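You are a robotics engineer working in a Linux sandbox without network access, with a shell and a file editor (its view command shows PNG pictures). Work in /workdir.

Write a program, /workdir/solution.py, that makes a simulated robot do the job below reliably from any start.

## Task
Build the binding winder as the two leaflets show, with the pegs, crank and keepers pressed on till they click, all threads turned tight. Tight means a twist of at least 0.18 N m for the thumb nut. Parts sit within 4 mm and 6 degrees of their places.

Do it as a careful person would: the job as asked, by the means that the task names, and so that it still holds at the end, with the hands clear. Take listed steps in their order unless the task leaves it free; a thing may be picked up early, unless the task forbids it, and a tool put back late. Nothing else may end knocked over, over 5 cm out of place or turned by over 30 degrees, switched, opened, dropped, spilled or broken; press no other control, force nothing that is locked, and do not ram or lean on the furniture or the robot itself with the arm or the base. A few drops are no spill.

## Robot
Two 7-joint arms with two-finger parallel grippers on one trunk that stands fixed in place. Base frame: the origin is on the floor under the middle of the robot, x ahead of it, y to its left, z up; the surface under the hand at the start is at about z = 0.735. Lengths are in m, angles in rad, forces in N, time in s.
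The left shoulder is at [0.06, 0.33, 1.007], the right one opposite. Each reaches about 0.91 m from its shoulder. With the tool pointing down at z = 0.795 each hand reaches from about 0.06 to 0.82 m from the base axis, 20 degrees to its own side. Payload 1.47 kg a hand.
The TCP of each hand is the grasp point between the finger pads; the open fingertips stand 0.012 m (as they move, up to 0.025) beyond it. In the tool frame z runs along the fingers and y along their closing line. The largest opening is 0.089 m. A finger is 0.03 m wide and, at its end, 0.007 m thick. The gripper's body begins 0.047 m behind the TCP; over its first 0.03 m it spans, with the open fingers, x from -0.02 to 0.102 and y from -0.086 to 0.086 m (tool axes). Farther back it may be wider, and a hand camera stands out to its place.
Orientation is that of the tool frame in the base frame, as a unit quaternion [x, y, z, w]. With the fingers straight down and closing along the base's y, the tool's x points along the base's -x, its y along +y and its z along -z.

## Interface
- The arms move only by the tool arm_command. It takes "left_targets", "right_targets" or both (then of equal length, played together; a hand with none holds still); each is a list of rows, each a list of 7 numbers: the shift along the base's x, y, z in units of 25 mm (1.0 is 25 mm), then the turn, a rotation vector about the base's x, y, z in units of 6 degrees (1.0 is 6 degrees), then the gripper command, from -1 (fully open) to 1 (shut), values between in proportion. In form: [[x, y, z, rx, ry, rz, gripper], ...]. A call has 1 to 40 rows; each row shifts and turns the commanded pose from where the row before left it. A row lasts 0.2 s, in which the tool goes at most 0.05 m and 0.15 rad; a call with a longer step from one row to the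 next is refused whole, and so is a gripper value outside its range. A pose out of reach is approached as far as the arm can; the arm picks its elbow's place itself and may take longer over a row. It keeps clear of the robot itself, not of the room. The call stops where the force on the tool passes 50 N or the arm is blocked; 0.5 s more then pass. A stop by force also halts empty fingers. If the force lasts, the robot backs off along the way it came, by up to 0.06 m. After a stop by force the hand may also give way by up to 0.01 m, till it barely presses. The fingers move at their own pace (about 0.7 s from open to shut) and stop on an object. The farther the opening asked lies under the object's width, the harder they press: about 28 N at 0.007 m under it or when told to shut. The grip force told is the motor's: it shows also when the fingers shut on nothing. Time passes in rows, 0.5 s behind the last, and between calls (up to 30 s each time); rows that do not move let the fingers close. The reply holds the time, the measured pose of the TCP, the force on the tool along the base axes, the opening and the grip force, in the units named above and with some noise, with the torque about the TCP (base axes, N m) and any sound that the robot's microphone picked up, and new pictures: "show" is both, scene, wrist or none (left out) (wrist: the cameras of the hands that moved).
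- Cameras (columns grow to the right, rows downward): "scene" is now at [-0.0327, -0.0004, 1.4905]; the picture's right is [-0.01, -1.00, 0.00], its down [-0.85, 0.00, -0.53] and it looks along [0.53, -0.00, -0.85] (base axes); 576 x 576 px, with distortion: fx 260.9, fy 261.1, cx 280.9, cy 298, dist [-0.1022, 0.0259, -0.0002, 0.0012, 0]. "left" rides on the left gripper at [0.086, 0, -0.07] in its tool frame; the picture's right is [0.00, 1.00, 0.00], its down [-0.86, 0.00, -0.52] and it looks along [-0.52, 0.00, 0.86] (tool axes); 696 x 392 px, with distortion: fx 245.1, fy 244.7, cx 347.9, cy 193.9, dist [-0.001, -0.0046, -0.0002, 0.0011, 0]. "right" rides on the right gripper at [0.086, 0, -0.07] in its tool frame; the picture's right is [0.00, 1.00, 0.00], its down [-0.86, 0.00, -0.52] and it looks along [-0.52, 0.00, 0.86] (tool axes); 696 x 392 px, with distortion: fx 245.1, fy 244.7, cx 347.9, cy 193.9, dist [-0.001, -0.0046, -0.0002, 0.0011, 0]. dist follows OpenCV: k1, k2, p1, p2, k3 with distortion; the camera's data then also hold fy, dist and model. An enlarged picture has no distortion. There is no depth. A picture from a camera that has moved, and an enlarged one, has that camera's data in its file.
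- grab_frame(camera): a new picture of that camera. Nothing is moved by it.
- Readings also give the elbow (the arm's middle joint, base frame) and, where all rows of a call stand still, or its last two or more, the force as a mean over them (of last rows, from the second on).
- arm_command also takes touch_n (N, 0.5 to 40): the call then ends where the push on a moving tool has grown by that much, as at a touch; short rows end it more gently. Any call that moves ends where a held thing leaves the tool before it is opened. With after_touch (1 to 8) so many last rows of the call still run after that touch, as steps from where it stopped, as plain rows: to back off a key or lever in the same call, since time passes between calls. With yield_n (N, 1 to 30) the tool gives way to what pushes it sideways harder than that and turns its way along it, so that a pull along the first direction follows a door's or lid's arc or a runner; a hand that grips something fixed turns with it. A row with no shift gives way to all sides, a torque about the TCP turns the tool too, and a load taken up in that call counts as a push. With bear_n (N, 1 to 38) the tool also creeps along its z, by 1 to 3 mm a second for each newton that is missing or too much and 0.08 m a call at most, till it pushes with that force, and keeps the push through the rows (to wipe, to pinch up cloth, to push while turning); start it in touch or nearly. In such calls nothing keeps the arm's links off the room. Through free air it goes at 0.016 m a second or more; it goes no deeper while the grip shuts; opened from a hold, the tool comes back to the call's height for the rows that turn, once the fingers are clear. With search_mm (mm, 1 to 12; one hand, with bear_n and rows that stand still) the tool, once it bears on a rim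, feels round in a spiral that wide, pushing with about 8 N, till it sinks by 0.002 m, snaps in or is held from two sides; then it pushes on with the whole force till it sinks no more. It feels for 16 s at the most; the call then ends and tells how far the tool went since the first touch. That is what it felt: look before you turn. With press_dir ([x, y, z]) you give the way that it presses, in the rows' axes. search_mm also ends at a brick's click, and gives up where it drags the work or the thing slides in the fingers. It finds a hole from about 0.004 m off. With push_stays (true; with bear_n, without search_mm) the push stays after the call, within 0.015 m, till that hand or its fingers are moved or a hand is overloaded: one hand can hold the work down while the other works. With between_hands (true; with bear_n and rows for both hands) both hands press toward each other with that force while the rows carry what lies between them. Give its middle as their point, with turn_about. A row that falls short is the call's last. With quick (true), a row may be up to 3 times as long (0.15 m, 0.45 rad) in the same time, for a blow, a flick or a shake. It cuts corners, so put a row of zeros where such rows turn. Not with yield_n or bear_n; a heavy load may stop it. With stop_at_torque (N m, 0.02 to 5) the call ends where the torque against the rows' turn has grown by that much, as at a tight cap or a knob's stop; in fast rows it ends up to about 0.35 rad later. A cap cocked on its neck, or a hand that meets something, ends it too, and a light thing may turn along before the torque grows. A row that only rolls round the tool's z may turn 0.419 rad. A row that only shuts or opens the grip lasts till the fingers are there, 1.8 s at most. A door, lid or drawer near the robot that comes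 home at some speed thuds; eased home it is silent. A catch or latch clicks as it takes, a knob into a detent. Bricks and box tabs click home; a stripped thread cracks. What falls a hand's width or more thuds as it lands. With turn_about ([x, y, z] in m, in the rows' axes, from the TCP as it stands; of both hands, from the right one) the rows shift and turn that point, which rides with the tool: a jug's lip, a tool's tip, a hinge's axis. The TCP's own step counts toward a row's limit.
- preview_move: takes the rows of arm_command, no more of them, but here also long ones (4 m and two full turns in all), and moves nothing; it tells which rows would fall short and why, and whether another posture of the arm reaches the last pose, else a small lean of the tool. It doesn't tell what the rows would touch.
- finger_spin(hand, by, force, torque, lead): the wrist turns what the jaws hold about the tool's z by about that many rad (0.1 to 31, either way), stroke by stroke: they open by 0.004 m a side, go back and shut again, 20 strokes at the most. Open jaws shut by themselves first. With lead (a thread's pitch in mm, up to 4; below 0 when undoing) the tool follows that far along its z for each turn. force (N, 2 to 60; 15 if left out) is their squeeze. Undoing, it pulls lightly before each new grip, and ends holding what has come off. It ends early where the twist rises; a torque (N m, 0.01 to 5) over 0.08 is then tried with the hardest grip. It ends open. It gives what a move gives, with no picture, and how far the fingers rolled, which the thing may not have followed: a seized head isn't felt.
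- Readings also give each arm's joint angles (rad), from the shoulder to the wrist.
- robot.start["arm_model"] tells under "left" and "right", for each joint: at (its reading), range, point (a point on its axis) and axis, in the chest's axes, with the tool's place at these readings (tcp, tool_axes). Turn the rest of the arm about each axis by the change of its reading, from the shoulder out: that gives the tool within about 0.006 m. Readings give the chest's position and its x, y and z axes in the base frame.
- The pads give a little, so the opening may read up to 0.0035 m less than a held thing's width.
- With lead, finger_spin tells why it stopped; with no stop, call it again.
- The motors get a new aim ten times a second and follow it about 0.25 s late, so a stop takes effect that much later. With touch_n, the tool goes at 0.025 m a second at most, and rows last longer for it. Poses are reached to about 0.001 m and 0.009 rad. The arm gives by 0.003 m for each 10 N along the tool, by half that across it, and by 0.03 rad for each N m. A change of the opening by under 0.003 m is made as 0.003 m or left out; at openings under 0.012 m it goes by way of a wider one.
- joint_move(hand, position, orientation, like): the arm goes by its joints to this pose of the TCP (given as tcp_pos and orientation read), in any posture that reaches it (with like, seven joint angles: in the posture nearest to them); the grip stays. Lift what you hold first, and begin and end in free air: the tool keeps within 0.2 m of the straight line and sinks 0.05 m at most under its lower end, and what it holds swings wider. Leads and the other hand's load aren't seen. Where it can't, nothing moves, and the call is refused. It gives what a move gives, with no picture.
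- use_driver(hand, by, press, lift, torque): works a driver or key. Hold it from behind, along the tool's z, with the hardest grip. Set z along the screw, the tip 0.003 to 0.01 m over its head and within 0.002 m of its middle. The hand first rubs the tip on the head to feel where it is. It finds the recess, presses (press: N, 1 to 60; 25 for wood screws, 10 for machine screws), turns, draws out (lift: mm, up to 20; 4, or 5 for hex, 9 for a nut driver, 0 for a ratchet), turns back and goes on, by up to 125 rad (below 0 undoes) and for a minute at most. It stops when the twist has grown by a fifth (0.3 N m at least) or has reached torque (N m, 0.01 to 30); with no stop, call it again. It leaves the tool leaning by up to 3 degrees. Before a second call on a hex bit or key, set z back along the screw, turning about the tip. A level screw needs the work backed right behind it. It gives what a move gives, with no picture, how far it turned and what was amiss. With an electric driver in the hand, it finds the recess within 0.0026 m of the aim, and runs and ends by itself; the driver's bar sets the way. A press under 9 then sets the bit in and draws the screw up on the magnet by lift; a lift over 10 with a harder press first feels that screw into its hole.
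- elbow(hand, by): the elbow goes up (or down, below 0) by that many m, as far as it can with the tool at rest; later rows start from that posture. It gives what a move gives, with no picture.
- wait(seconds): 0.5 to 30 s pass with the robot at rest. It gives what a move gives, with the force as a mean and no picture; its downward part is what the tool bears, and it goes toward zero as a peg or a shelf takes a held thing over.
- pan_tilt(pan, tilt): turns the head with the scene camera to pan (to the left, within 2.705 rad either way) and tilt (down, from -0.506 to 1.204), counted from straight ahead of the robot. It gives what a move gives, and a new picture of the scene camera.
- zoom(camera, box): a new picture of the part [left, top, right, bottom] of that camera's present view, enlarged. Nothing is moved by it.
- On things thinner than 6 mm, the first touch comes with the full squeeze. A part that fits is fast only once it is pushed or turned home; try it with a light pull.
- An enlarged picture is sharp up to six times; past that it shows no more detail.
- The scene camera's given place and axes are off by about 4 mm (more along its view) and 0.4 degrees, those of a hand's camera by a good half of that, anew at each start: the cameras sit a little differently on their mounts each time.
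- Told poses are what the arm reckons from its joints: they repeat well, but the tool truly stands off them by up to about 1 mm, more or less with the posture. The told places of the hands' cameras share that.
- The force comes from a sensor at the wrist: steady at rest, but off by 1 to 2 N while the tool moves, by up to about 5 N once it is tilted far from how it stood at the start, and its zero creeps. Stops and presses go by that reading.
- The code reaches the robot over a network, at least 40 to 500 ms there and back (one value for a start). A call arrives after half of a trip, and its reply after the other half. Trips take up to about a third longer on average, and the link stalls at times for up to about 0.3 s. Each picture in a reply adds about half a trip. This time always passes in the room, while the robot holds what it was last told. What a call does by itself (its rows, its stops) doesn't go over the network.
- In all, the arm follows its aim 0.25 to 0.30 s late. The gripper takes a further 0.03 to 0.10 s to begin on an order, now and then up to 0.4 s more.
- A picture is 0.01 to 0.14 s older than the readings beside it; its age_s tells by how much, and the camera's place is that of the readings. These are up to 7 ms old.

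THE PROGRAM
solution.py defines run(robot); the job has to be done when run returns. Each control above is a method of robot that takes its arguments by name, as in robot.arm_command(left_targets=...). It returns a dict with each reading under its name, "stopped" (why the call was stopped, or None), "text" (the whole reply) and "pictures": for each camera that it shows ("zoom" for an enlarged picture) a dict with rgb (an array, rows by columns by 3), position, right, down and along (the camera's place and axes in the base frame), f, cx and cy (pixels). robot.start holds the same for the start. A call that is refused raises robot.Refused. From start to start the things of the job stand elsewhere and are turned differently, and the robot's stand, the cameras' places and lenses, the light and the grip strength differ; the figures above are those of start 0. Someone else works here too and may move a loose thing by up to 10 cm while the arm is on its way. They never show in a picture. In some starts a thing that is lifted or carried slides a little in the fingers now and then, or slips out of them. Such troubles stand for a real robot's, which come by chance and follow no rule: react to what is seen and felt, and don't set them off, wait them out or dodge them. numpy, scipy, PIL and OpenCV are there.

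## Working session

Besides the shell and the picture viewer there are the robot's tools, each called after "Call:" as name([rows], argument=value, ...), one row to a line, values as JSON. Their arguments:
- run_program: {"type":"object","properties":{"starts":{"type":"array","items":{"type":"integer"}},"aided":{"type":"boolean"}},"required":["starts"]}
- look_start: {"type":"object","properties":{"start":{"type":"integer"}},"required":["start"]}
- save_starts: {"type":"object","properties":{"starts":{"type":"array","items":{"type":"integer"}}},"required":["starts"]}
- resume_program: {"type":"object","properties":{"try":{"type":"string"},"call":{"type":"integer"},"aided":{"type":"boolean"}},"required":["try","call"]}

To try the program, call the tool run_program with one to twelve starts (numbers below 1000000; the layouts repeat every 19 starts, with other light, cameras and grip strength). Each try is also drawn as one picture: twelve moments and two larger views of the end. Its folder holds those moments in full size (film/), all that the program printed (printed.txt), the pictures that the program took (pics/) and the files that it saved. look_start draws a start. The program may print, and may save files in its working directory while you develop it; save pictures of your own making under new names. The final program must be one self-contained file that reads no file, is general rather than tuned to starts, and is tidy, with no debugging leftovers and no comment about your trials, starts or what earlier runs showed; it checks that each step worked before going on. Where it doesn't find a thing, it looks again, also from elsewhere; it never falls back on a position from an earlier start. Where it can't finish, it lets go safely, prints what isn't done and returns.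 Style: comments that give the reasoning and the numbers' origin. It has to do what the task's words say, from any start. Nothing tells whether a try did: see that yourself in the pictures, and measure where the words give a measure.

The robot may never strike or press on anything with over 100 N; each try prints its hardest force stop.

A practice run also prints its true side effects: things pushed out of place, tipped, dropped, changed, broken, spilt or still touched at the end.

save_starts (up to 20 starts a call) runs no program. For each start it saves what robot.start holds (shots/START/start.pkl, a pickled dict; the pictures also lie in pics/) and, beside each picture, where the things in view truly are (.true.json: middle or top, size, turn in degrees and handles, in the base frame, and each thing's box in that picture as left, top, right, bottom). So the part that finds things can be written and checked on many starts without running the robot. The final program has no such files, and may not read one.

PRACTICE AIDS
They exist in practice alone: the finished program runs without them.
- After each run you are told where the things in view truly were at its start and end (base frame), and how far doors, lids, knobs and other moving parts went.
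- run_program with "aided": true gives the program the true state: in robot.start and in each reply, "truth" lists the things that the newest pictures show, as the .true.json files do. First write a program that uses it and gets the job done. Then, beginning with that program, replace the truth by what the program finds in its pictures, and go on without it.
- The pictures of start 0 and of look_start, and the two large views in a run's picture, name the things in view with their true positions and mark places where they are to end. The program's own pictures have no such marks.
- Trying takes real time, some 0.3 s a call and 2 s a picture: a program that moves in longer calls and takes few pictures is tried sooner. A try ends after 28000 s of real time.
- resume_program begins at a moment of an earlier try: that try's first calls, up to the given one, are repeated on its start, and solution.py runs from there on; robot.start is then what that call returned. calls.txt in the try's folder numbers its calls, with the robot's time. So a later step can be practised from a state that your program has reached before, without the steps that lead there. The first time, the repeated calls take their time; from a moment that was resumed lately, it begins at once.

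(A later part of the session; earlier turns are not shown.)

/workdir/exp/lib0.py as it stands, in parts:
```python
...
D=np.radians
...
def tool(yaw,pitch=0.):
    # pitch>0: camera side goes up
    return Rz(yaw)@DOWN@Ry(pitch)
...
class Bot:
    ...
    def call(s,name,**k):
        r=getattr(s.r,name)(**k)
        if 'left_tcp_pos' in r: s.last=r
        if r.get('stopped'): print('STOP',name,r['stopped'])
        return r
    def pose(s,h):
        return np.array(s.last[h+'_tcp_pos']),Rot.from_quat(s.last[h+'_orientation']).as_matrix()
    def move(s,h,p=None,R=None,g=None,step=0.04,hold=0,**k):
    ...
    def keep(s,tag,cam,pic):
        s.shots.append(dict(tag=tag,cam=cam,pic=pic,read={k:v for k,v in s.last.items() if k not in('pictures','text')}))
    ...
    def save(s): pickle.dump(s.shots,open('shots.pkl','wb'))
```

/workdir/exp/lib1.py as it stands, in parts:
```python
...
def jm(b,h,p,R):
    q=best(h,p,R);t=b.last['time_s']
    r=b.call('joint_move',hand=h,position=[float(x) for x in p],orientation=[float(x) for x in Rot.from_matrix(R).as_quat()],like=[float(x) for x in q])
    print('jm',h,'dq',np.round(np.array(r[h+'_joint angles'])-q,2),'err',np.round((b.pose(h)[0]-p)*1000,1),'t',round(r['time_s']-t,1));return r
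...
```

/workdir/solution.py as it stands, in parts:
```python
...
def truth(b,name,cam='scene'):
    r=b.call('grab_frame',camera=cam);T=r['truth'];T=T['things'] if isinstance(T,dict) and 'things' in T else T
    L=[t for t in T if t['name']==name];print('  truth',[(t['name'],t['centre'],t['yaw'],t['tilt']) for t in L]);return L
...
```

```bash
cd /workdir
python3 - <<'EOF'
import pickle,numpy as np
from scipy.spatial.transform import Rotation as Rot
np.set_printoptions(precision=2,suppress=True,linewidth=150)
def rel(read,pic,h):
    p=np.array(read[h+'_tcp_pos']);R=Rot.from_quat(read[h+'_orientation']).as_matrix()
    C=np.c_[pic['right'],pic['down'],pic['along']]
    C0=np.c_[[0,1,0],[-0.8566,0,-0.516],[-0.516,0,0.8566]]
    return np.r_[R.T@(pic['position']-p)*1000,Rot.from_matrix(R.T@C@C0.T).as_rotvec()*1000]
S=pickle.load(open('runs/003_start0/shots.pkl','rb'))
for h in('left','right'):
    A=np.array([rel(s['read'],s['pic'],h) for s in S if s['cam']==h]);print(h,A.mean(0),A.std(0))
for h in('left','right'):
    A=[]
    for s in range(19):
        d=pickle.load(open(f'shots/{s}/start.pkl','rb'));A.append(rel(d,d['pictures'][h],h))
    A=np.array(A);print(h,A.mean(0),A.std(0))
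for s in range(0,19,3):
    d=pickle.load(open(f'shots/{s}/start.pkl','rb'));print([(round(d['pictures'][c]['f'],1),d['pictures'][c]['cx'],d['pictures'][c]['cy'],d['pictures'][c]['rgb'].shape) for c in('left','right','scene')])
print(S[0]['read'].keys(), {k:v for k,v in S[0]['pic'].items() if k!='rgb'})
EOF
```

```text
left [ 86.03   0.5  -70.09   0.06  -0.06  -0.12] [0.49 0.45 0.27 1.15 0.93 0.92]
right [ 84.89  -0.05 -70.2    0.15   0.06  -0.79] [0.18 0.33 0.14 1.07 0.79 0.74]
left [ 85.82   0.26 -70.16   0.11  -0.97  -0.23] [0.53 0.51 0.18 0.95 1.01 1.06]
right [ 85.42  -0.05 -70.05   0.17  -0.91  -0.09] [0.47 0.44 0.12 1.16 0.96 1.28]
[(245.1, 347.9, 193.9, (392, 696, 3)), (245.1, 347.9, 193.9, (392, 696, 3)), (260.9, 280.9, 298.0, (576, 576, 3))]
[(245.1, 347.9, 193.9, (392, 696, 3)), (245.1, 347.9, 193.9, (392, 696, 3)), (300.4, 280.9, 298.0, (576, 576, 3))]
[(245.1, 347.9, 193.9, (392, 696, 3)), (245.1, 347.9, 193.9, (392, 696, 3)), (286.8, 280.9, 298.0, (576, 576, 3))]
[(245.1, 347.9, 193.9, (392, 696, 3)), (245.1, 347.9, 193.9, (392, 696, 3)), (255.8, 280.9, 298.0, (576, 576, 3))]
[(245.1, 347.9, 193.9, (392, 696, 3)), (245.1, 347.9, 193.9, (392, 696, 3)), (280.0, 280.9, 298.0, (576, 576, 3))]
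[(245.1, 347.9, 193.9, (392, 696, 3)), (245.1, 347.9, 193.9, (392, 696, 3)), (291.0, 280.9, 298.0, (576, 576, 3))]
[(245.1, 347.9, 193.9, (392, 696, 3)), (245.1, 347.9, 193.9, (392, 696, 3)), (278.1, 280.9, 298.0, (576, 576, 3))]
dict_keys(['stopped', 'time_s', 'left_tcp_pos', 'left_orientation', 'left_force', 'left_torque', 'left_grip_width', 'left_grip_force', 'left_joint angles', 'left_elbow', 'right_tcp_pos', 'right_orientation', 'right_force', 'right_torque', 'right_grip_width', 'right_grip_force', 'right_joint angles', 'right_elbow', "left joints allow a turn about the tool's z of", 'chest position', 'chest axes', 'head pan, tilt', 'truth']) {'position': array([0.24, 0.18, 1.  ]), 'right': array([-0.,  1., -0.]), 'down': array([0.86, 0.  , 0.52]), 'along': array([ 0.52,  0.  , -0.86]), 'f': 774.1, 'cx': 349.4, 'cy': 195.8, 'age_s': 0.016}
```

```bash
cd /workdir
cat > exp/e5.py <<'EOF'
def run(robot):
    b=Bot(robot)
    try:
        for h,s in(('left',1),('right',-1)):
            p,R=b.pose(h)
            b.move(h,[p[0],p[1],1.12],R)
        rows={}
        for h,s in(('left',1),('right',-1)):
            jm(b,h,[0.33,0.38*s,1.18],tool(D(-35*s)))
        r=b.call('grab_frame',camera='scene');c=r['pictures']['scene'];b.keep('raw','scene',c)
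        P=np.array([[x,y,0.735] for x in(0.15,0.5,0.85) for y in(-0.5,0.1,0.68)]+[[0.92,y,1.0] for y in(-0.5,0.4)])
        q=(P-c['position'])@np.c_[c['right'],c['down'],c['along']];xy=q[:,:2]/q[:,2:];r2=(xy**2).sum(1,keepdims=True)
        uv=np.clip(xy*(1+c['dist'][0]*r2+c['dist'][1]*r2*r2)*c['f']+[c['cx'],c['cy']],0,576);lo,hi=uv.min(0),uv.max(0)
        side=max((hi[0]-lo[0])/3,(hi[1]-lo[1])/2)+8
        for v in np.linspace(lo[1],hi[1]-side,2):
            for u in np.linspace(lo[0],hi[0]-side,3):
                z=b.call('zoom',camera='scene',box=[int(u),int(v),int(u+side),int(v+side)]);b.keep('tile','scene',z['pictures']['zoom'])
        for h in('left','right'):
            z=b.call('zoom',camera=h,box=[0,0,696,392]);b.keep('wide',h,z['pictures']['zoom'])
        pickle.dump(r['truth'],open('truth.pkl','wb'))
    finally: b.save()
EOF
cat exp/lib0.py exp/lib1.py exp/e5.py | sed "s/    print('jm',h.*;return r/    return r/" > solution.py
```

```text
(no output)
```

Call:
run_program(starts=[0,1,6,7], aided=true)

```text
start 0: the program ran to its end; ended at 16 s after 13 calls; force stops 0; side effects: none; picture: runs/011_start0/film.png
truly, at the start (base frame, m): winder base middle [0.428, -0.008, 0.755], turned -89.0 degrees; forked upright middle [0.433, 0.302, 0.79], turned 48.0 degrees; forked upright middle [0.366, 0.176, 0.79], turned 169.0 degrees; reel axle middle [0.588, -0.231, 0.811], turned -82.0 degrees; binding roll middle [0.31, -0.2, 0.76], turned 142.0 degrees; reel disc middle [0.375, -0.38, 0.75], turned 143.0 degrees; fork keeper middle [0.56, 0.011, 0.754], turned -176.0 degrees; guide peg middle [0.596, 0.158, 0.75], turned -131.0 degrees; fork keeper middle [0.283, 0.298, 0.754], turned -27.0 degrees; guide peg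 middle [0.464, -0.333, 0.751], turned -25.0 degrees; thumb nut middle [0.477, 0.435, 0.741], turned -158.0 degrees; red crank middle [0.527, 0.196, 0.753], turned -135.0 degrees; winder project board middle [0.438, -0.008, 0.739], turned -89.0 degrees; spindle rest block middle [0.517, -0.246, 0.757], turned -89.0 degrees; leaflet middle [0.767, 0.128, 0.868], turned -84.0 degrees; reel leaflet middle [0.791, -0.398, 0.855], turned -91.0 degrees
truly, at the end (base frame, m): winder base middle [0.428, -0.008, 0.755], turned -89.0 degrees; forked upright middle [0.433, 0.302, 0.79], turned 48.0 degrees; forked upright middle [0.366, 0.176, 0.79], turned 169.0 degrees; reel axle middle [0.588, -0.231, 0.811], turned -82.0 degrees; binding roll middle [0.31, -0.2, 0.76], turned 142.0 degrees; reel disc middle [0.375, -0.38, 0.75], turned 143.0 degrees; fork keeper middle [0.56, 0.011, 0.754], turned -176.0 degrees; guide peg middle [0.596, 0.158, 0.75], turned -131.0 degrees; fork keeper middle [0.283, 0.298, 0.754], turned -27.0 degrees; guide peg middle [0.464, -0.333, 0.751], turned -25.0 degrees; thumb nut middle [0.477, 0.435, 0.741], turned -158.0 degrees; red crank middle [0.527, 0.196, 0.753], turned -135.0 degrees

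start 1: the program ran to its end; ended at 19 s after 13 calls; force stops 0; side effects: none; picture: runs/011_start1/film.png
truly, at the start (base frame, m): winder base middle [0.661, -0.019, 0.755], turned -2.0 degrees; forked upright middle [0.746, 0.152, 0.75], turned -172.0 degrees; forked upright middle [0.38, 0.248, 0.79], turned 73.0 degrees; reel axle middle [0.417, -0.056, 0.811], turned 60.0 degrees; binding roll middle [0.46, -0.21, 0.76], turned -125.0 degrees; reel disc middle [0.42, -0.36, 0.75], turned 134.0 degrees; fork keeper middle [0.464, 0.229, 0.754], turned 41.0 degrees; guide peg middle [0.535, -0.132, 0.751], turned 164.0 degrees; fork keeper middle [0.403, 0.307, 0.754], turned -131.0 degrees; guide peg middle [0.67, -0.401, 0.742], turned -89.0 degrees; thumb nut middle [0.396, 0.1, 0.75], turned -42.0 degrees; red crank middle [0.684, 0.323, 0.753], turned -162.0 degrees; winder project board middle [0.53, 0.0, 0.739], turned -90.0 degrees; spindle rest block middle [0.605, -0.24, 0.757], turned -90.0 degrees
truly, at the end (base frame, m): winder base middle [0.661, -0.019, 0.755], turned -2.0 degrees; forked upright middle [0.746, 0.152, 0.75], turned -172.0 degrees; forked upright middle [0.38, 0.248, 0.79], turned 73.0 degrees; reel axle middle [0.417, -0.056, 0.811], turned 60.0 degrees; binding roll middle [0.46, -0.21, 0.76], turned -125.0 degrees; reel disc middle [0.42, -0.36, 0.75], turned 134.0 degrees; fork keeper middle [0.464, 0.229, 0.754], turned 41.0 degrees; guide peg middle [0.535, -0.132, 0.751], turned 164.0 degrees; fork keeper middle [0.403, 0.307, 0.754], turned -131.0 degrees; guide peg middle [0.67, -0.401, 0.742], turned -89.0 degrees; thumb nut middle [0.396, 0.1, 0.75], turned -42.0 degrees; red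 crank middle [0.684, 0.323, 0.753], turned -162.0 degrees

start 6: the program ran to its end; ended at 17 s after 13 calls; force stops 0; side effects: none; picture: runs/011_start6/film.png
truly, at the start (base frame, m): winder base middle [0.403, 0.135, 0.755], turned -12.0 degrees; forked upright middle [0.26, 0.388, 0.79], turned 127.0 degrees; forked upright middle [0.272, 0.116, 0.79], turned 162.0 degrees; reel axle middle [0.511, -0.149, 0.811], turned -20.0 degrees; binding roll middle [0.463, -0.253, 0.756], turned 3.0 degrees; reel disc middle [0.268, -0.114, 0.75], turned -52.0 degrees; fork keeper middle [0.394, 0.32, 0.754], turned -70.0 degrees; guide peg middle [0.237, 0.179, 0.751], turned 134.0 degrees; fork keeper middle [0.541, 0.2, 0.754], turned -100.0 degrees; guide peg middle [0.58, -0.02, 0.742], turned -155.0 degrees; thumb nut middle [0.425, 0.583, 0.741], turned 29.0 degrees; red crank middle [0.403, 0.434, 0.753], turned -92.0 degrees; spindle rest block middle [0.455, -0.09, 0.757], turned -90.0 degrees; reel leaflet middle [0.71, -0.257, 0.855], turned -88.0 degrees; winder project board middle [0.38, 0.15, 0.739], turned -90.0 degrees; leaflet middle [0.72, 0.197, 0.868], turned -82.0 degrees
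truly, at the end (base frame, m): winder base middle [0.403, 0.135, 0.755], turned -12.0 degrees; forked upright middle [0.26, 0.388, 0.79], turned 127.0 degrees; forked upright middle [0.272, 0.116, 0.79], turned 162.0 degrees; reel axle middle [0.511, -0.149, 0.811], turned -20.0 degrees; binding roll middle [0.463, -0.253, 0.756], turned 3.0 degrees; reel disc middle [0.268, -0.114, 0.75], turned -52.0 degrees; fork keeper middle [0.394, 0.32, 0.754], turned -70.0 degrees; guide peg middle [0.237, 0.179, 0.751], turned 134.0 degrees; fork keeper middle [0.541, 0.2, 0.754], turned -100.0 degrees; guide peg middle [0.58, -0.02, 0.742], turned -155.0 degrees; thumb nut middle [0.425, 0.583, 0.741], turned 29.0 degrees; red crank middle [0.403, 0.434, 0.753], turned -92.0 degrees

start 7: the program ran to its end; ended at 18 s after 13 calls; force stops 0; side effects: none; picture: runs/011_start7/film.png
truly, at the start (base frame, m): winder base middle [0.638, 0.052, 0.755], turned 165.0 degrees; forked upright middle [0.754, 0.259, 0.745], turned -39.0 degrees; forked upright middle [0.541, 0.416, 0.781], turned -102.0 degrees; reel axle middle [0.661, -0.237, 0.811], turned -103.0 degrees; binding roll middle [0.504, -0.413, 0.751], turned -132.0 degrees; reel disc middle [0.4, -0.159, 0.75], turned -113.0 degrees; fork keeper middle [0.417, -0.058, 0.754], turned -59.0 degrees; guide peg middle [0.517, -0.251, 0.751], turned -74.0 degrees; fork keeper middle [0.575, 0.202, 0.754], turned 42.0 degrees; guide peg middle [0.694, -0.34, 0.751], turned -107.0 degrees; thumb nut middle [0.405, 0.169, 0.75], turned -150.0 degrees; red crank middle [0.437, 0.308, 0.753], turned -5.0 degrees; winder project board middle [0.534, 0.009, 0.739], turned -89.0 degrees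; spindle rest block middle [0.613, -0.23, 0.757], turned -89.0 degrees
truly, at the end (base frame, m): winder base middle [0.638, 0.052, 0.755], turned 165.0 degrees; forked upright middle [0.754, 0.259, 0.745], turned -39.0 degrees; forked upright middle [0.541, 0.416, 0.781], turned -102.0 degrees; reel axle middle [0.661, -0.237, 0.811], turned -103.0 degrees; binding roll middle [0.504, -0.413, 0.751], turned -132.0 degrees; reel disc middle [0.4, -0.159, 0.75], turned -113.0 degrees; fork keeper middle [0.417, -0.058, 0.754], turned -59.0 degrees; guide peg middle [0.517, -0.251, 0.751], turned -74.0 degrees; fork keeper middle [0.575, 0.202, 0.754], turned 42.0 degrees; guide peg middle [0.694, -0.34, 0.751], turned -107.0 degrees; thumb nut middle [0.405, 0.169, 0.75], turned -150.0 degrees; red crank middle [0.437, 0.308, 0.753], turned -5.0 degrees
```

```bash
cd /workdir; ls -la --time-style=full-iso runs/*/shots.pkl | tail -4
```

```text
-rw-r--r-- 1 agent agent  8603191 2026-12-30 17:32:39.385025510 +0000 runs/011_start0/shots.pkl
-rw-r--r-- 1 agent agent  8603191 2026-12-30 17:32:40.177424311 +0000 runs/011_start1/shots.pkl
-rw-r--r-- 1 agent agent  8603191 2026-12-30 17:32:39.713025522 +0000 runs/011_start6/shots.pkl
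-rw-r--r-- 1 agent agent  8603191 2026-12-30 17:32:40.677558542 +0000 runs/011_start7/shots.pkl
```

```bash
cd /workdir
cat > src/a_head.py <<'EOF'
"""Build the binding winder: load the reel, then fit pegs, uprights, reel and keepers to the base.

Every part has a small solid model.  Parts are found by colour in the head camera and measured by
laying the model's edges onto enlarged pictures of a hand camera.  Grips and arm postures are planned
against the same models.  A part that no hand can take straight to its place is set down on the way.

Lengths are in m and angles in rad; model dimensions are written in mm, as measured in pictures.
A pose is a 4 x 4 matrix.
"""
import itertools

import cv2
import numpy as np
from scipy.spatial import ConvexHull
from scipy.spatial.transform import Rotation

MM = 0.001
DEG = np.pi / 180
EX, EY, UP = np.eye(3)
HANDS = ("left", "right")
TABLE_Z = 0.735                 # given with the task
BOARD_Z = TABLE_Z + 9 * MM      # top of the grey project board


class Setback(Exception):
    """A step did not work; it is looked at afresh and tried again."""


class GiveUp(Exception):
    """The job cannot be finished."""


# ---------------------------------------------------------------------------------------------
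# Poses
# ---------------------------------------------------------------------------------------------

def norm(v):
    return float(np.linalg.norm(v))


def unit(v):
    return np.asarray(v, float) / max(norm(v), 1e-12)


def rot(vector):
    return cv2.Rodrigues(np.array(vector, float))[0]


def rotvec(R):
    return Rotation.from_matrix(R).as_rotvec()


def angle_between(a, b):
    return float(np.arccos(np.clip(unit(a) @ unit(b), -1, 1)))


def swing(a, b):
    """The least rotation that takes direction a to direction b."""
    axis = np.cross(a, b)
    if norm(axis) < 1e-9:
        axis = np.cross(a, EX if abs(unit(a)[0]) < 0.9 else EY)
    return rot(unit(axis) * angle_between(a, b))


def pose(R=None, p=(0, 0, 0)):
    T = np.eye(4)
    if R is not None:
        T[:3, :3] = R
    T[:3, 3] = p
    return T


def at_mm(x, y, z):
    return pose(p=np.array([x, y, z]) * MM)


def spin(angle):
    return pose(rot(UP * angle))


def inverse(T):
    return pose(T[:3, :3].T, -T[:3, :3].T @ T[:3, 3])


def carry(T, points):
    return np.asarray(points) @ T[:3, :3].T + T[:3, 3]


def shifted(T, shift):
    return pose(T[:3, :3], T[:3, 3] + shift)


def turned(T, R, about):
    """Pose T after the rotation R about a point."""
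    return pose(R @ T[:3, :3], R @ (T[:3, 3] - about) + about)


def yaw_of(T):
    return float(np.arctan2(T[1, 0], T[0, 0]))


def heading(angle):
    return np.array([np.cos(angle), np.sin(angle), 0.0])


def wrap(angle):
    return (angle + np.pi) % (2 * np.pi) - np.pi


def tool_pose(p, closing, along):
    """Tool pose from its closing line (y) and the direction of its fingers (z)."""
    z = unit(along)
    y = unit(closing - z * (closing @ z))
    return pose(np.c_[np.cross(y, z), y, z], p)


def tool_down(p, yaw):
    """Fingers straight down; at yaw 0 the camera is on the robot's side and looks ahead."""
    return tool_pose(p, heading(yaw + np.pi / 2), -UP)
EOF
cat > src/b_shapes.py <<'EOF'


# ---------------------------------------------------------------------------------------------
# Solid models
# ---------------------------------------------------------------------------------------------

class Solid:
    """A convex piece: its corners, its face planes (normals @ x <= offsets inside) and its edges."""

    def __init__(self, corners_mm, colour=None):
        corners = np.asarray(corners_mm, float) * MM
        hull = ConvexHull(corners)
        self.corners, self.colour = corners[hull.vertices], colour
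        _, first = np.unique(np.round(hull.equations, 5) + 0.0, axis=0, return_index=True)
        self.normals, self.offsets = hull.equations[first, :3], -hull.equations[first, 3]
        self.centre = (corners.min(0) + corners.max(0)) / 2
        self.radius = np.linalg.norm(corners - self.centre, axis=1).max()
        face, k = np.nonzero(hull.neighbors > np.arange(len(hull.simplices))[:, None])
        one, two = hull.equations[face, :3], hull.equations[hull.neighbors[face, k], :3]
        ends = corners[hull.simplices[face, (k + 1) % 3]], corners[hull.simplices[face, (k + 2) % 3]]
        self.edges = np.hstack([*ends, one, two])[(one * two).sum(1) < 0.99999]

    def gap(self, points):
        """Distance of points from the piece (a little short near edges), below zero inside."""
        return (points @ self.normals.T - self.offsets).max(-1)

    def hides(self, eye, points, skin):
        """Which points the piece, grown by skin, hides from the eye."""
        rate = (points - eye) @ self.normals.T
        room = self.offsets + skin - self.normals @ eye
        t = room / np.where(np.abs(rate) < 1e-12, 1e-12, rate)
        enter = np.where(rate < -1e-12, t, 0).max(1)
        leave = np.where(rate > -1e-12, t, 1).min(1)
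        return enter < np.minimum(leave, 1)


def cuboid(xs, ys, zs, colour=None):
    return Solid(list(itertools.product(xs, ys, zs)), colour)


def circle(x, y, z, radius, sides=32):
    a = np.arange(sides) * 2 * np.pi / sides
    return np.c_[x + radius * np.cos(a), y + radius * np.sin(a), np.full(sides, float(z))]


def lathe(profile, colour=None, sides=32, x=0.0):
    """A turned piece from (radius, height) pairs."""
    return Solid(np.vstack([circle(x, 0, z, r, sides) for r, z in profile]), colour)


def rectangle(x, y, z, half_x, half_y):
    return np.array([[x + a * half_x, y + b * half_y, z] for a, b in ((-1, -1), (1, -1), (1, 1), (-1, 1))], float)


def along_edges(edges, spacing):
    """Evenly spaced points on edges, each with the row of its edge."""
    lengths = np.linalg.norm(edges[:, 3:6] - edges[:, :3], axis=1)
    counts = np.maximum(1, np.round(lengths / spacing)).astype(int)
    index = np.repeat(np.arange(len(edges)), counts)
    share = (np.arange(len(index)) - np.repeat(np.cumsum(counts) - counts, counts) + 0.5) / counts[index]
    rows = edges[index]
    return rows[:, :3] + (rows[:, 3:6] - rows[:, :3]) * share[:, None], rows


class Shape:
    """Convex pieces, plus the rims of holes as (polygon in mm, normal of the face they lie in)."""

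    def __init__(self, solids, rims=(), spacing=1.5 * MM):
        self.solids, self.rims = list(solids), list(rims)
        self.corners = np.vstack([s.corners for s in self.solids])
        self.centre = (self.corners.min(0) + self.corners.max(0)) / 2
        self.radius = np.linalg.norm(self.corners - self.centre, axis=1).max()
        points, rows = [], []
        for solid in self.solids:
            p, r = along_edges(solid.edges, spacing)
            # Where two pieces meet there is no edge to be seen.
            outer = np.ones(len(p), bool)
            for other in self.solids:
                if other is not solid:
                    outer &= other.gap(p) > 0.05 * MM
            points.append(p[outer])
            rows.append(r[outer])
        on_solid = sum(map(len, points))
        for polygon, normal in self.rims:
            start = polygon * MM
            p, r = along_edges(np.hstack([start, np.roll(start, 1, 0), np.tile(normal, (len(start), 2))]), spacing)
            points.append(p)
            rows.append(r)
        self.points, rows = np.vstack(points), np.vstack(rows)
        self.tangents = rows[:, 3:6] - rows[:, :3]
        self.tangents /= np.linalg.norm(self.tangents, axis=1, keepdims=True)
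        self.sides = rows[:, 6:9], rows[:, 9:12]
        # Rims and creases of over 50 degrees show whenever they face the camera, other edges only as outline.
        self.sharp = ((self.sides[0] * self.sides[1]).sum(1) < 0.64) | (np.arange(len(rows)) >= on_solid)
        self.skin = self.cover_surface(max(2.5 * MM, spacing * 1.5))

    def cover_surface(self, spacing):
        """Points all over the surface, for testing clearances."""
        found = []
        for solid in self.solids:
            low, high = solid.corners.min(0), solid.corners.max(0)
            axes = [np.linspace(a, b, int(np.ceil((b - a) / spacing)) + 1) for a, b in zip(low, high)]
            grid = np.stack(np.meshgrid(*axes, indexing="ij"), -1).reshape(-1, 3)
            gaps = (grid @ solid.normals.T - solid.offsets).astype(np.float32)
            near = np.abs(gaps.max(1)) < 0.55 * spacing
            face = gaps[near].argmax(1)
            onto = grid[near] - solid.normals[face] * gaps[near].max(1)[:, None]
            found += [onto[solid.gap(onto) < 0.2 * MM], solid.corners]
        return np.vstack(found)

    def moved(self, T):
        """Pieces and rims in another frame, to be joined into a larger shape."""
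        return ([Solid(carry(T, s.corners) / MM, s.colour) for s in self.solids],
                [(carry(T, polygon * MM) / MM, T[:3, :3] @ normal) for polygon, normal in self.rims])


def bore(radius, bottom, top):
    return [(circle(0, 0, top, radius), UP), (circle(0, 0, bottom, radius), -UP)]


def prong(side):
    outline = [(5.5, 0), (22, 0), (22, 92), (8, 92), (5.5, 88)]
    return Solid([(x, side * y, z) for x in (-10, 10) for y, z in outline], "brown")


# Each part has its origin in the middle of its underside and z along the way it is put on.
SHAPES = {
    "board": Shape([cuboid((-380, 380), (-170, 170), (0, 9))], spacing=12 * MM),
    "base": Shape([cuboid((-85, 85), (-75, 75), (0, 22), "wood")],
                  [(rectangle(x, 25, 22, 10.5, 22.5), UP) for x in (-45, 45)]
                  + [(circle(x, -52, 22, 6.4, 16), UP) for x in (-22, 22)], spacing=3 * MM),
    "block": Shape([cuboid((-110, 110), (-40, 40), (0, 26), "wood")],
                   [(circle(x, 0, 26, r, 16), UP) for x, r in ((-85, 6.5), (0, 5.5), (85, 6.5))], spacing=3 * MM),
    "axle": Shape([lathe([(4, 0), (5, 1), (5, 26)], sides=24), lathe([(12.5, 26), (12.5, 32)], "teal"),
                   lathe([(44.3, 32), (45, 32.7), (45, 36.3), (44.3, 37)], "teal", 64),
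                   lathe([(5, 37), (5, 133), (4, 134)], sides=24)], spacing=2 * MM),
    "roll": Shape([lathe([(28, 0), (28, 32)], "pink", 48)], bore(8.7, 0, 32) + bore(5.7, 0, 32), spacing=2 * MM),
    "disc": Shape([lathe([(44.3, 0), (45, 0.7), (45, 4.3), (44.3, 5)], "teal", 64),
                   lathe([(12.5, 5), (12.5, 13)], "teal")], bore(5.4, 0, 13), spacing=2 * MM),
    "nut": Shape([lathe([(15.5, 0), (15.5, 12)], "black", 12)], bore(5.7, 0, 12), spacing=1 * MM),
    "crank": Shape([lathe([(11, 0), (11, 17)], "red"), cuboid((7, 46), (-8, 8), (1, 12), "red"),
                   lathe([(4, 12), (4, 16)], "wood", 16, 38),
                   lathe([(4, 16), (7, 20), (7, 36), (5, 38)], "wood", 24, 38)],
                   [(circle(0, 0, 0, 5.3), -UP)], spacing=1 * MM),
    "peg": Shape([lathe([(5, 0), (6, 1), (6, 52)], "gold", 24),
                  lathe([(6, 52), (7.8, 57), (7.8, 59), (4, 63)], "gold", 24)], spacing=1 * MM),
    "upright": Shape([prong(-1), prong(1), cuboid((-10, 10), (-5.5, 5.5), (0, 71), "brown")]),
    "keeper": Shape([cuboid((-10, 10), (-22, 22), (10, 20), "black"), cuboid((-10, 10), (-5, 5), (0, 10), "black")],
                    spacing=1 * MM),
}
EOF
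cat > src/c_view.py <<'EOF'


# ---------------------------------------------------------------------------------------------
# Pictures
# ---------------------------------------------------------------------------------------------

class View:
    """An undistorted picture with its camera's pose (axes: right, down, along)."""

    def __init__(self, camera, rgb, told, f, centre):
        self.camera, self.rgb, self.told, self.f, self.centre = camera, rgb, told, f, np.array(centre, float)
        self.T = told               # the told pose once the mount's error is taken off
        self.screens = []           # (solid, pose) of the robot's own pieces that may be in the way
        self.levels = []

    def project(self, points):
        local = (np.asarray(points) - self.T[:3, 3]) @ self.T[:3, :3]
        return self.f * local[..., :2] / np.maximum(local[..., 2:], 1e-3) + self.centre

    def on_plane(self, pixels, z):
        """Where the rays of these pixels meet the level plane at height z."""
        xy = (np.asarray(pixels, float) - self.centre) / self.f
        rays = np.concatenate([xy, np.ones_like(xy[..., :1])], -1) @ self.T[:3, :3].T
        return self.T[:3, 3] + rays * (z - self.T[2, 3]) / np.minimum(rays[..., 2:], -1e-3)

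    def pixel_size(self, point):
        return max((point - self.T[:3, 3]) @ self.T[:3, 2], 0.02) / self.f

    def contains(self, pixels, margin=0):
        h, w = self.rgb.shape[:2]
        return ((pixels >= margin) & (pixels <= np.array([w, h]) - 1 - margin)).all(-1)

    def level(self, k):
        """The picture halved k times, as logarithms so that an edge in shadow counts like a lit one."""
        if not self.levels:
            self.levels.append(np.log(cv2.GaussianBlur(self.rgb.astype(np.float32), (0, 0), 0.7) + 20))
        while len(self.levels) <= k:
            self.levels.append(cv2.pyrDown(self.levels[-1]))
        return self.levels[k]


def camera_pose(picture):
    axes = np.c_[picture["right"], picture["down"], picture["along"]]
    return pose(Rotation.from_matrix(axes).as_matrix(), picture["position"])


def view_of(camera, picture):
    return View(camera, picture["rgb"], camera_pose(picture), picture["f"], (picture["cx"], picture["cy"]))


def stitch(tiles):
    """One large view from enlarged pictures that were taken from the same place."""
    f = min(t.f for t in tiles)
    low = np.min([-t.centre / t.f for t in tiles], 0)
    high = np.max([(np.array(t.rgb.shape[1::-1]) - t.centre) / t.f for t in tiles], 0)
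    size, centre = tuple(((high - low) * f).astype(int)), -low * f
    total, weight = np.zeros(size[::-1] + (3,), np.float32), np.zeros(size[::-1], np.float32)
    for tile in tiles:
        warp = np.c_[np.eye(2) * f / tile.f, centre - tile.centre * f / tile.f]
        h, w = tile.rgb.shape[:2]
        # Fading each tile out at its border leaves no seam that could pass for an edge.
        fade = np.outer(np.minimum(np.arange(h), np.arange(h)[::-1]) + 0.01,
                        np.minimum(np.arange(w), np.arange(w)[::-1]) + 0.01).astype(np.float32)
        fade = cv2.warpAffine(fade, warp, size)
        total += cv2.warpAffine(tile.rgb, warp, size, borderMode=cv2.BORDER_REPLICATE) * fade[..., None]
        weight += fade
    rgb = np.where(weight[..., None] > 0, total / np.maximum(weight, 1e-6)[..., None] + 0.5, 128)
    return View(tiles[0].camera, rgb.astype(np.uint8), tiles[0].told, f, centre)
EOF
cat > build.sh <<'EOF'
#!/bin/bash
cd /workdir; cat src/[a-y]_*.py > lib.py; cat lib.py src/z_*.py > full.py 2>/dev/null; true
EOF
chmod +x build.sh; ./build.sh; python3 - <<'EOF'
import time;t=time.time()
from lib import *
print(time.time()-t,{k:(len(s.points),len(s.skin)) for k,s in SHAPES.items()})
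import pickle
from ortho import tile
I=[]
for s in(0,1,6,7):
    S=pickle.load(open(f'runs/011_start{s}/shots.pkl','rb'))
    v=stitch([view_of('scene',x['pic']) for x in S if x['tag']=='tile']);print(v.rgb.shape,v.f)
    I.append(cv2.resize(v.rgb,None,fx=0.55,fy=0.55,interpolation=cv2.INTER_AREA))
tile(I,'v/a.png',2)
EOF
```

```text
0.9578084945678711 {'board': (368, 1768), 'base': (576, 3314), 'block': (484, 2578), 'axle': (2480, 2966), 'roll': (1088, 1328), 'disc': (992, 2126), 'nut': (400, 464), 'crank': (1571, 1228), 'peg': (1752, 796), 'upright': (512, 3308), 'keeper': (376, 676)}
(944, 1533, 3) 941.0
(1048, 1503, 3) 889.6
(1069, 1466, 3) 894.7
(975, 1562, 3) 974.2
```

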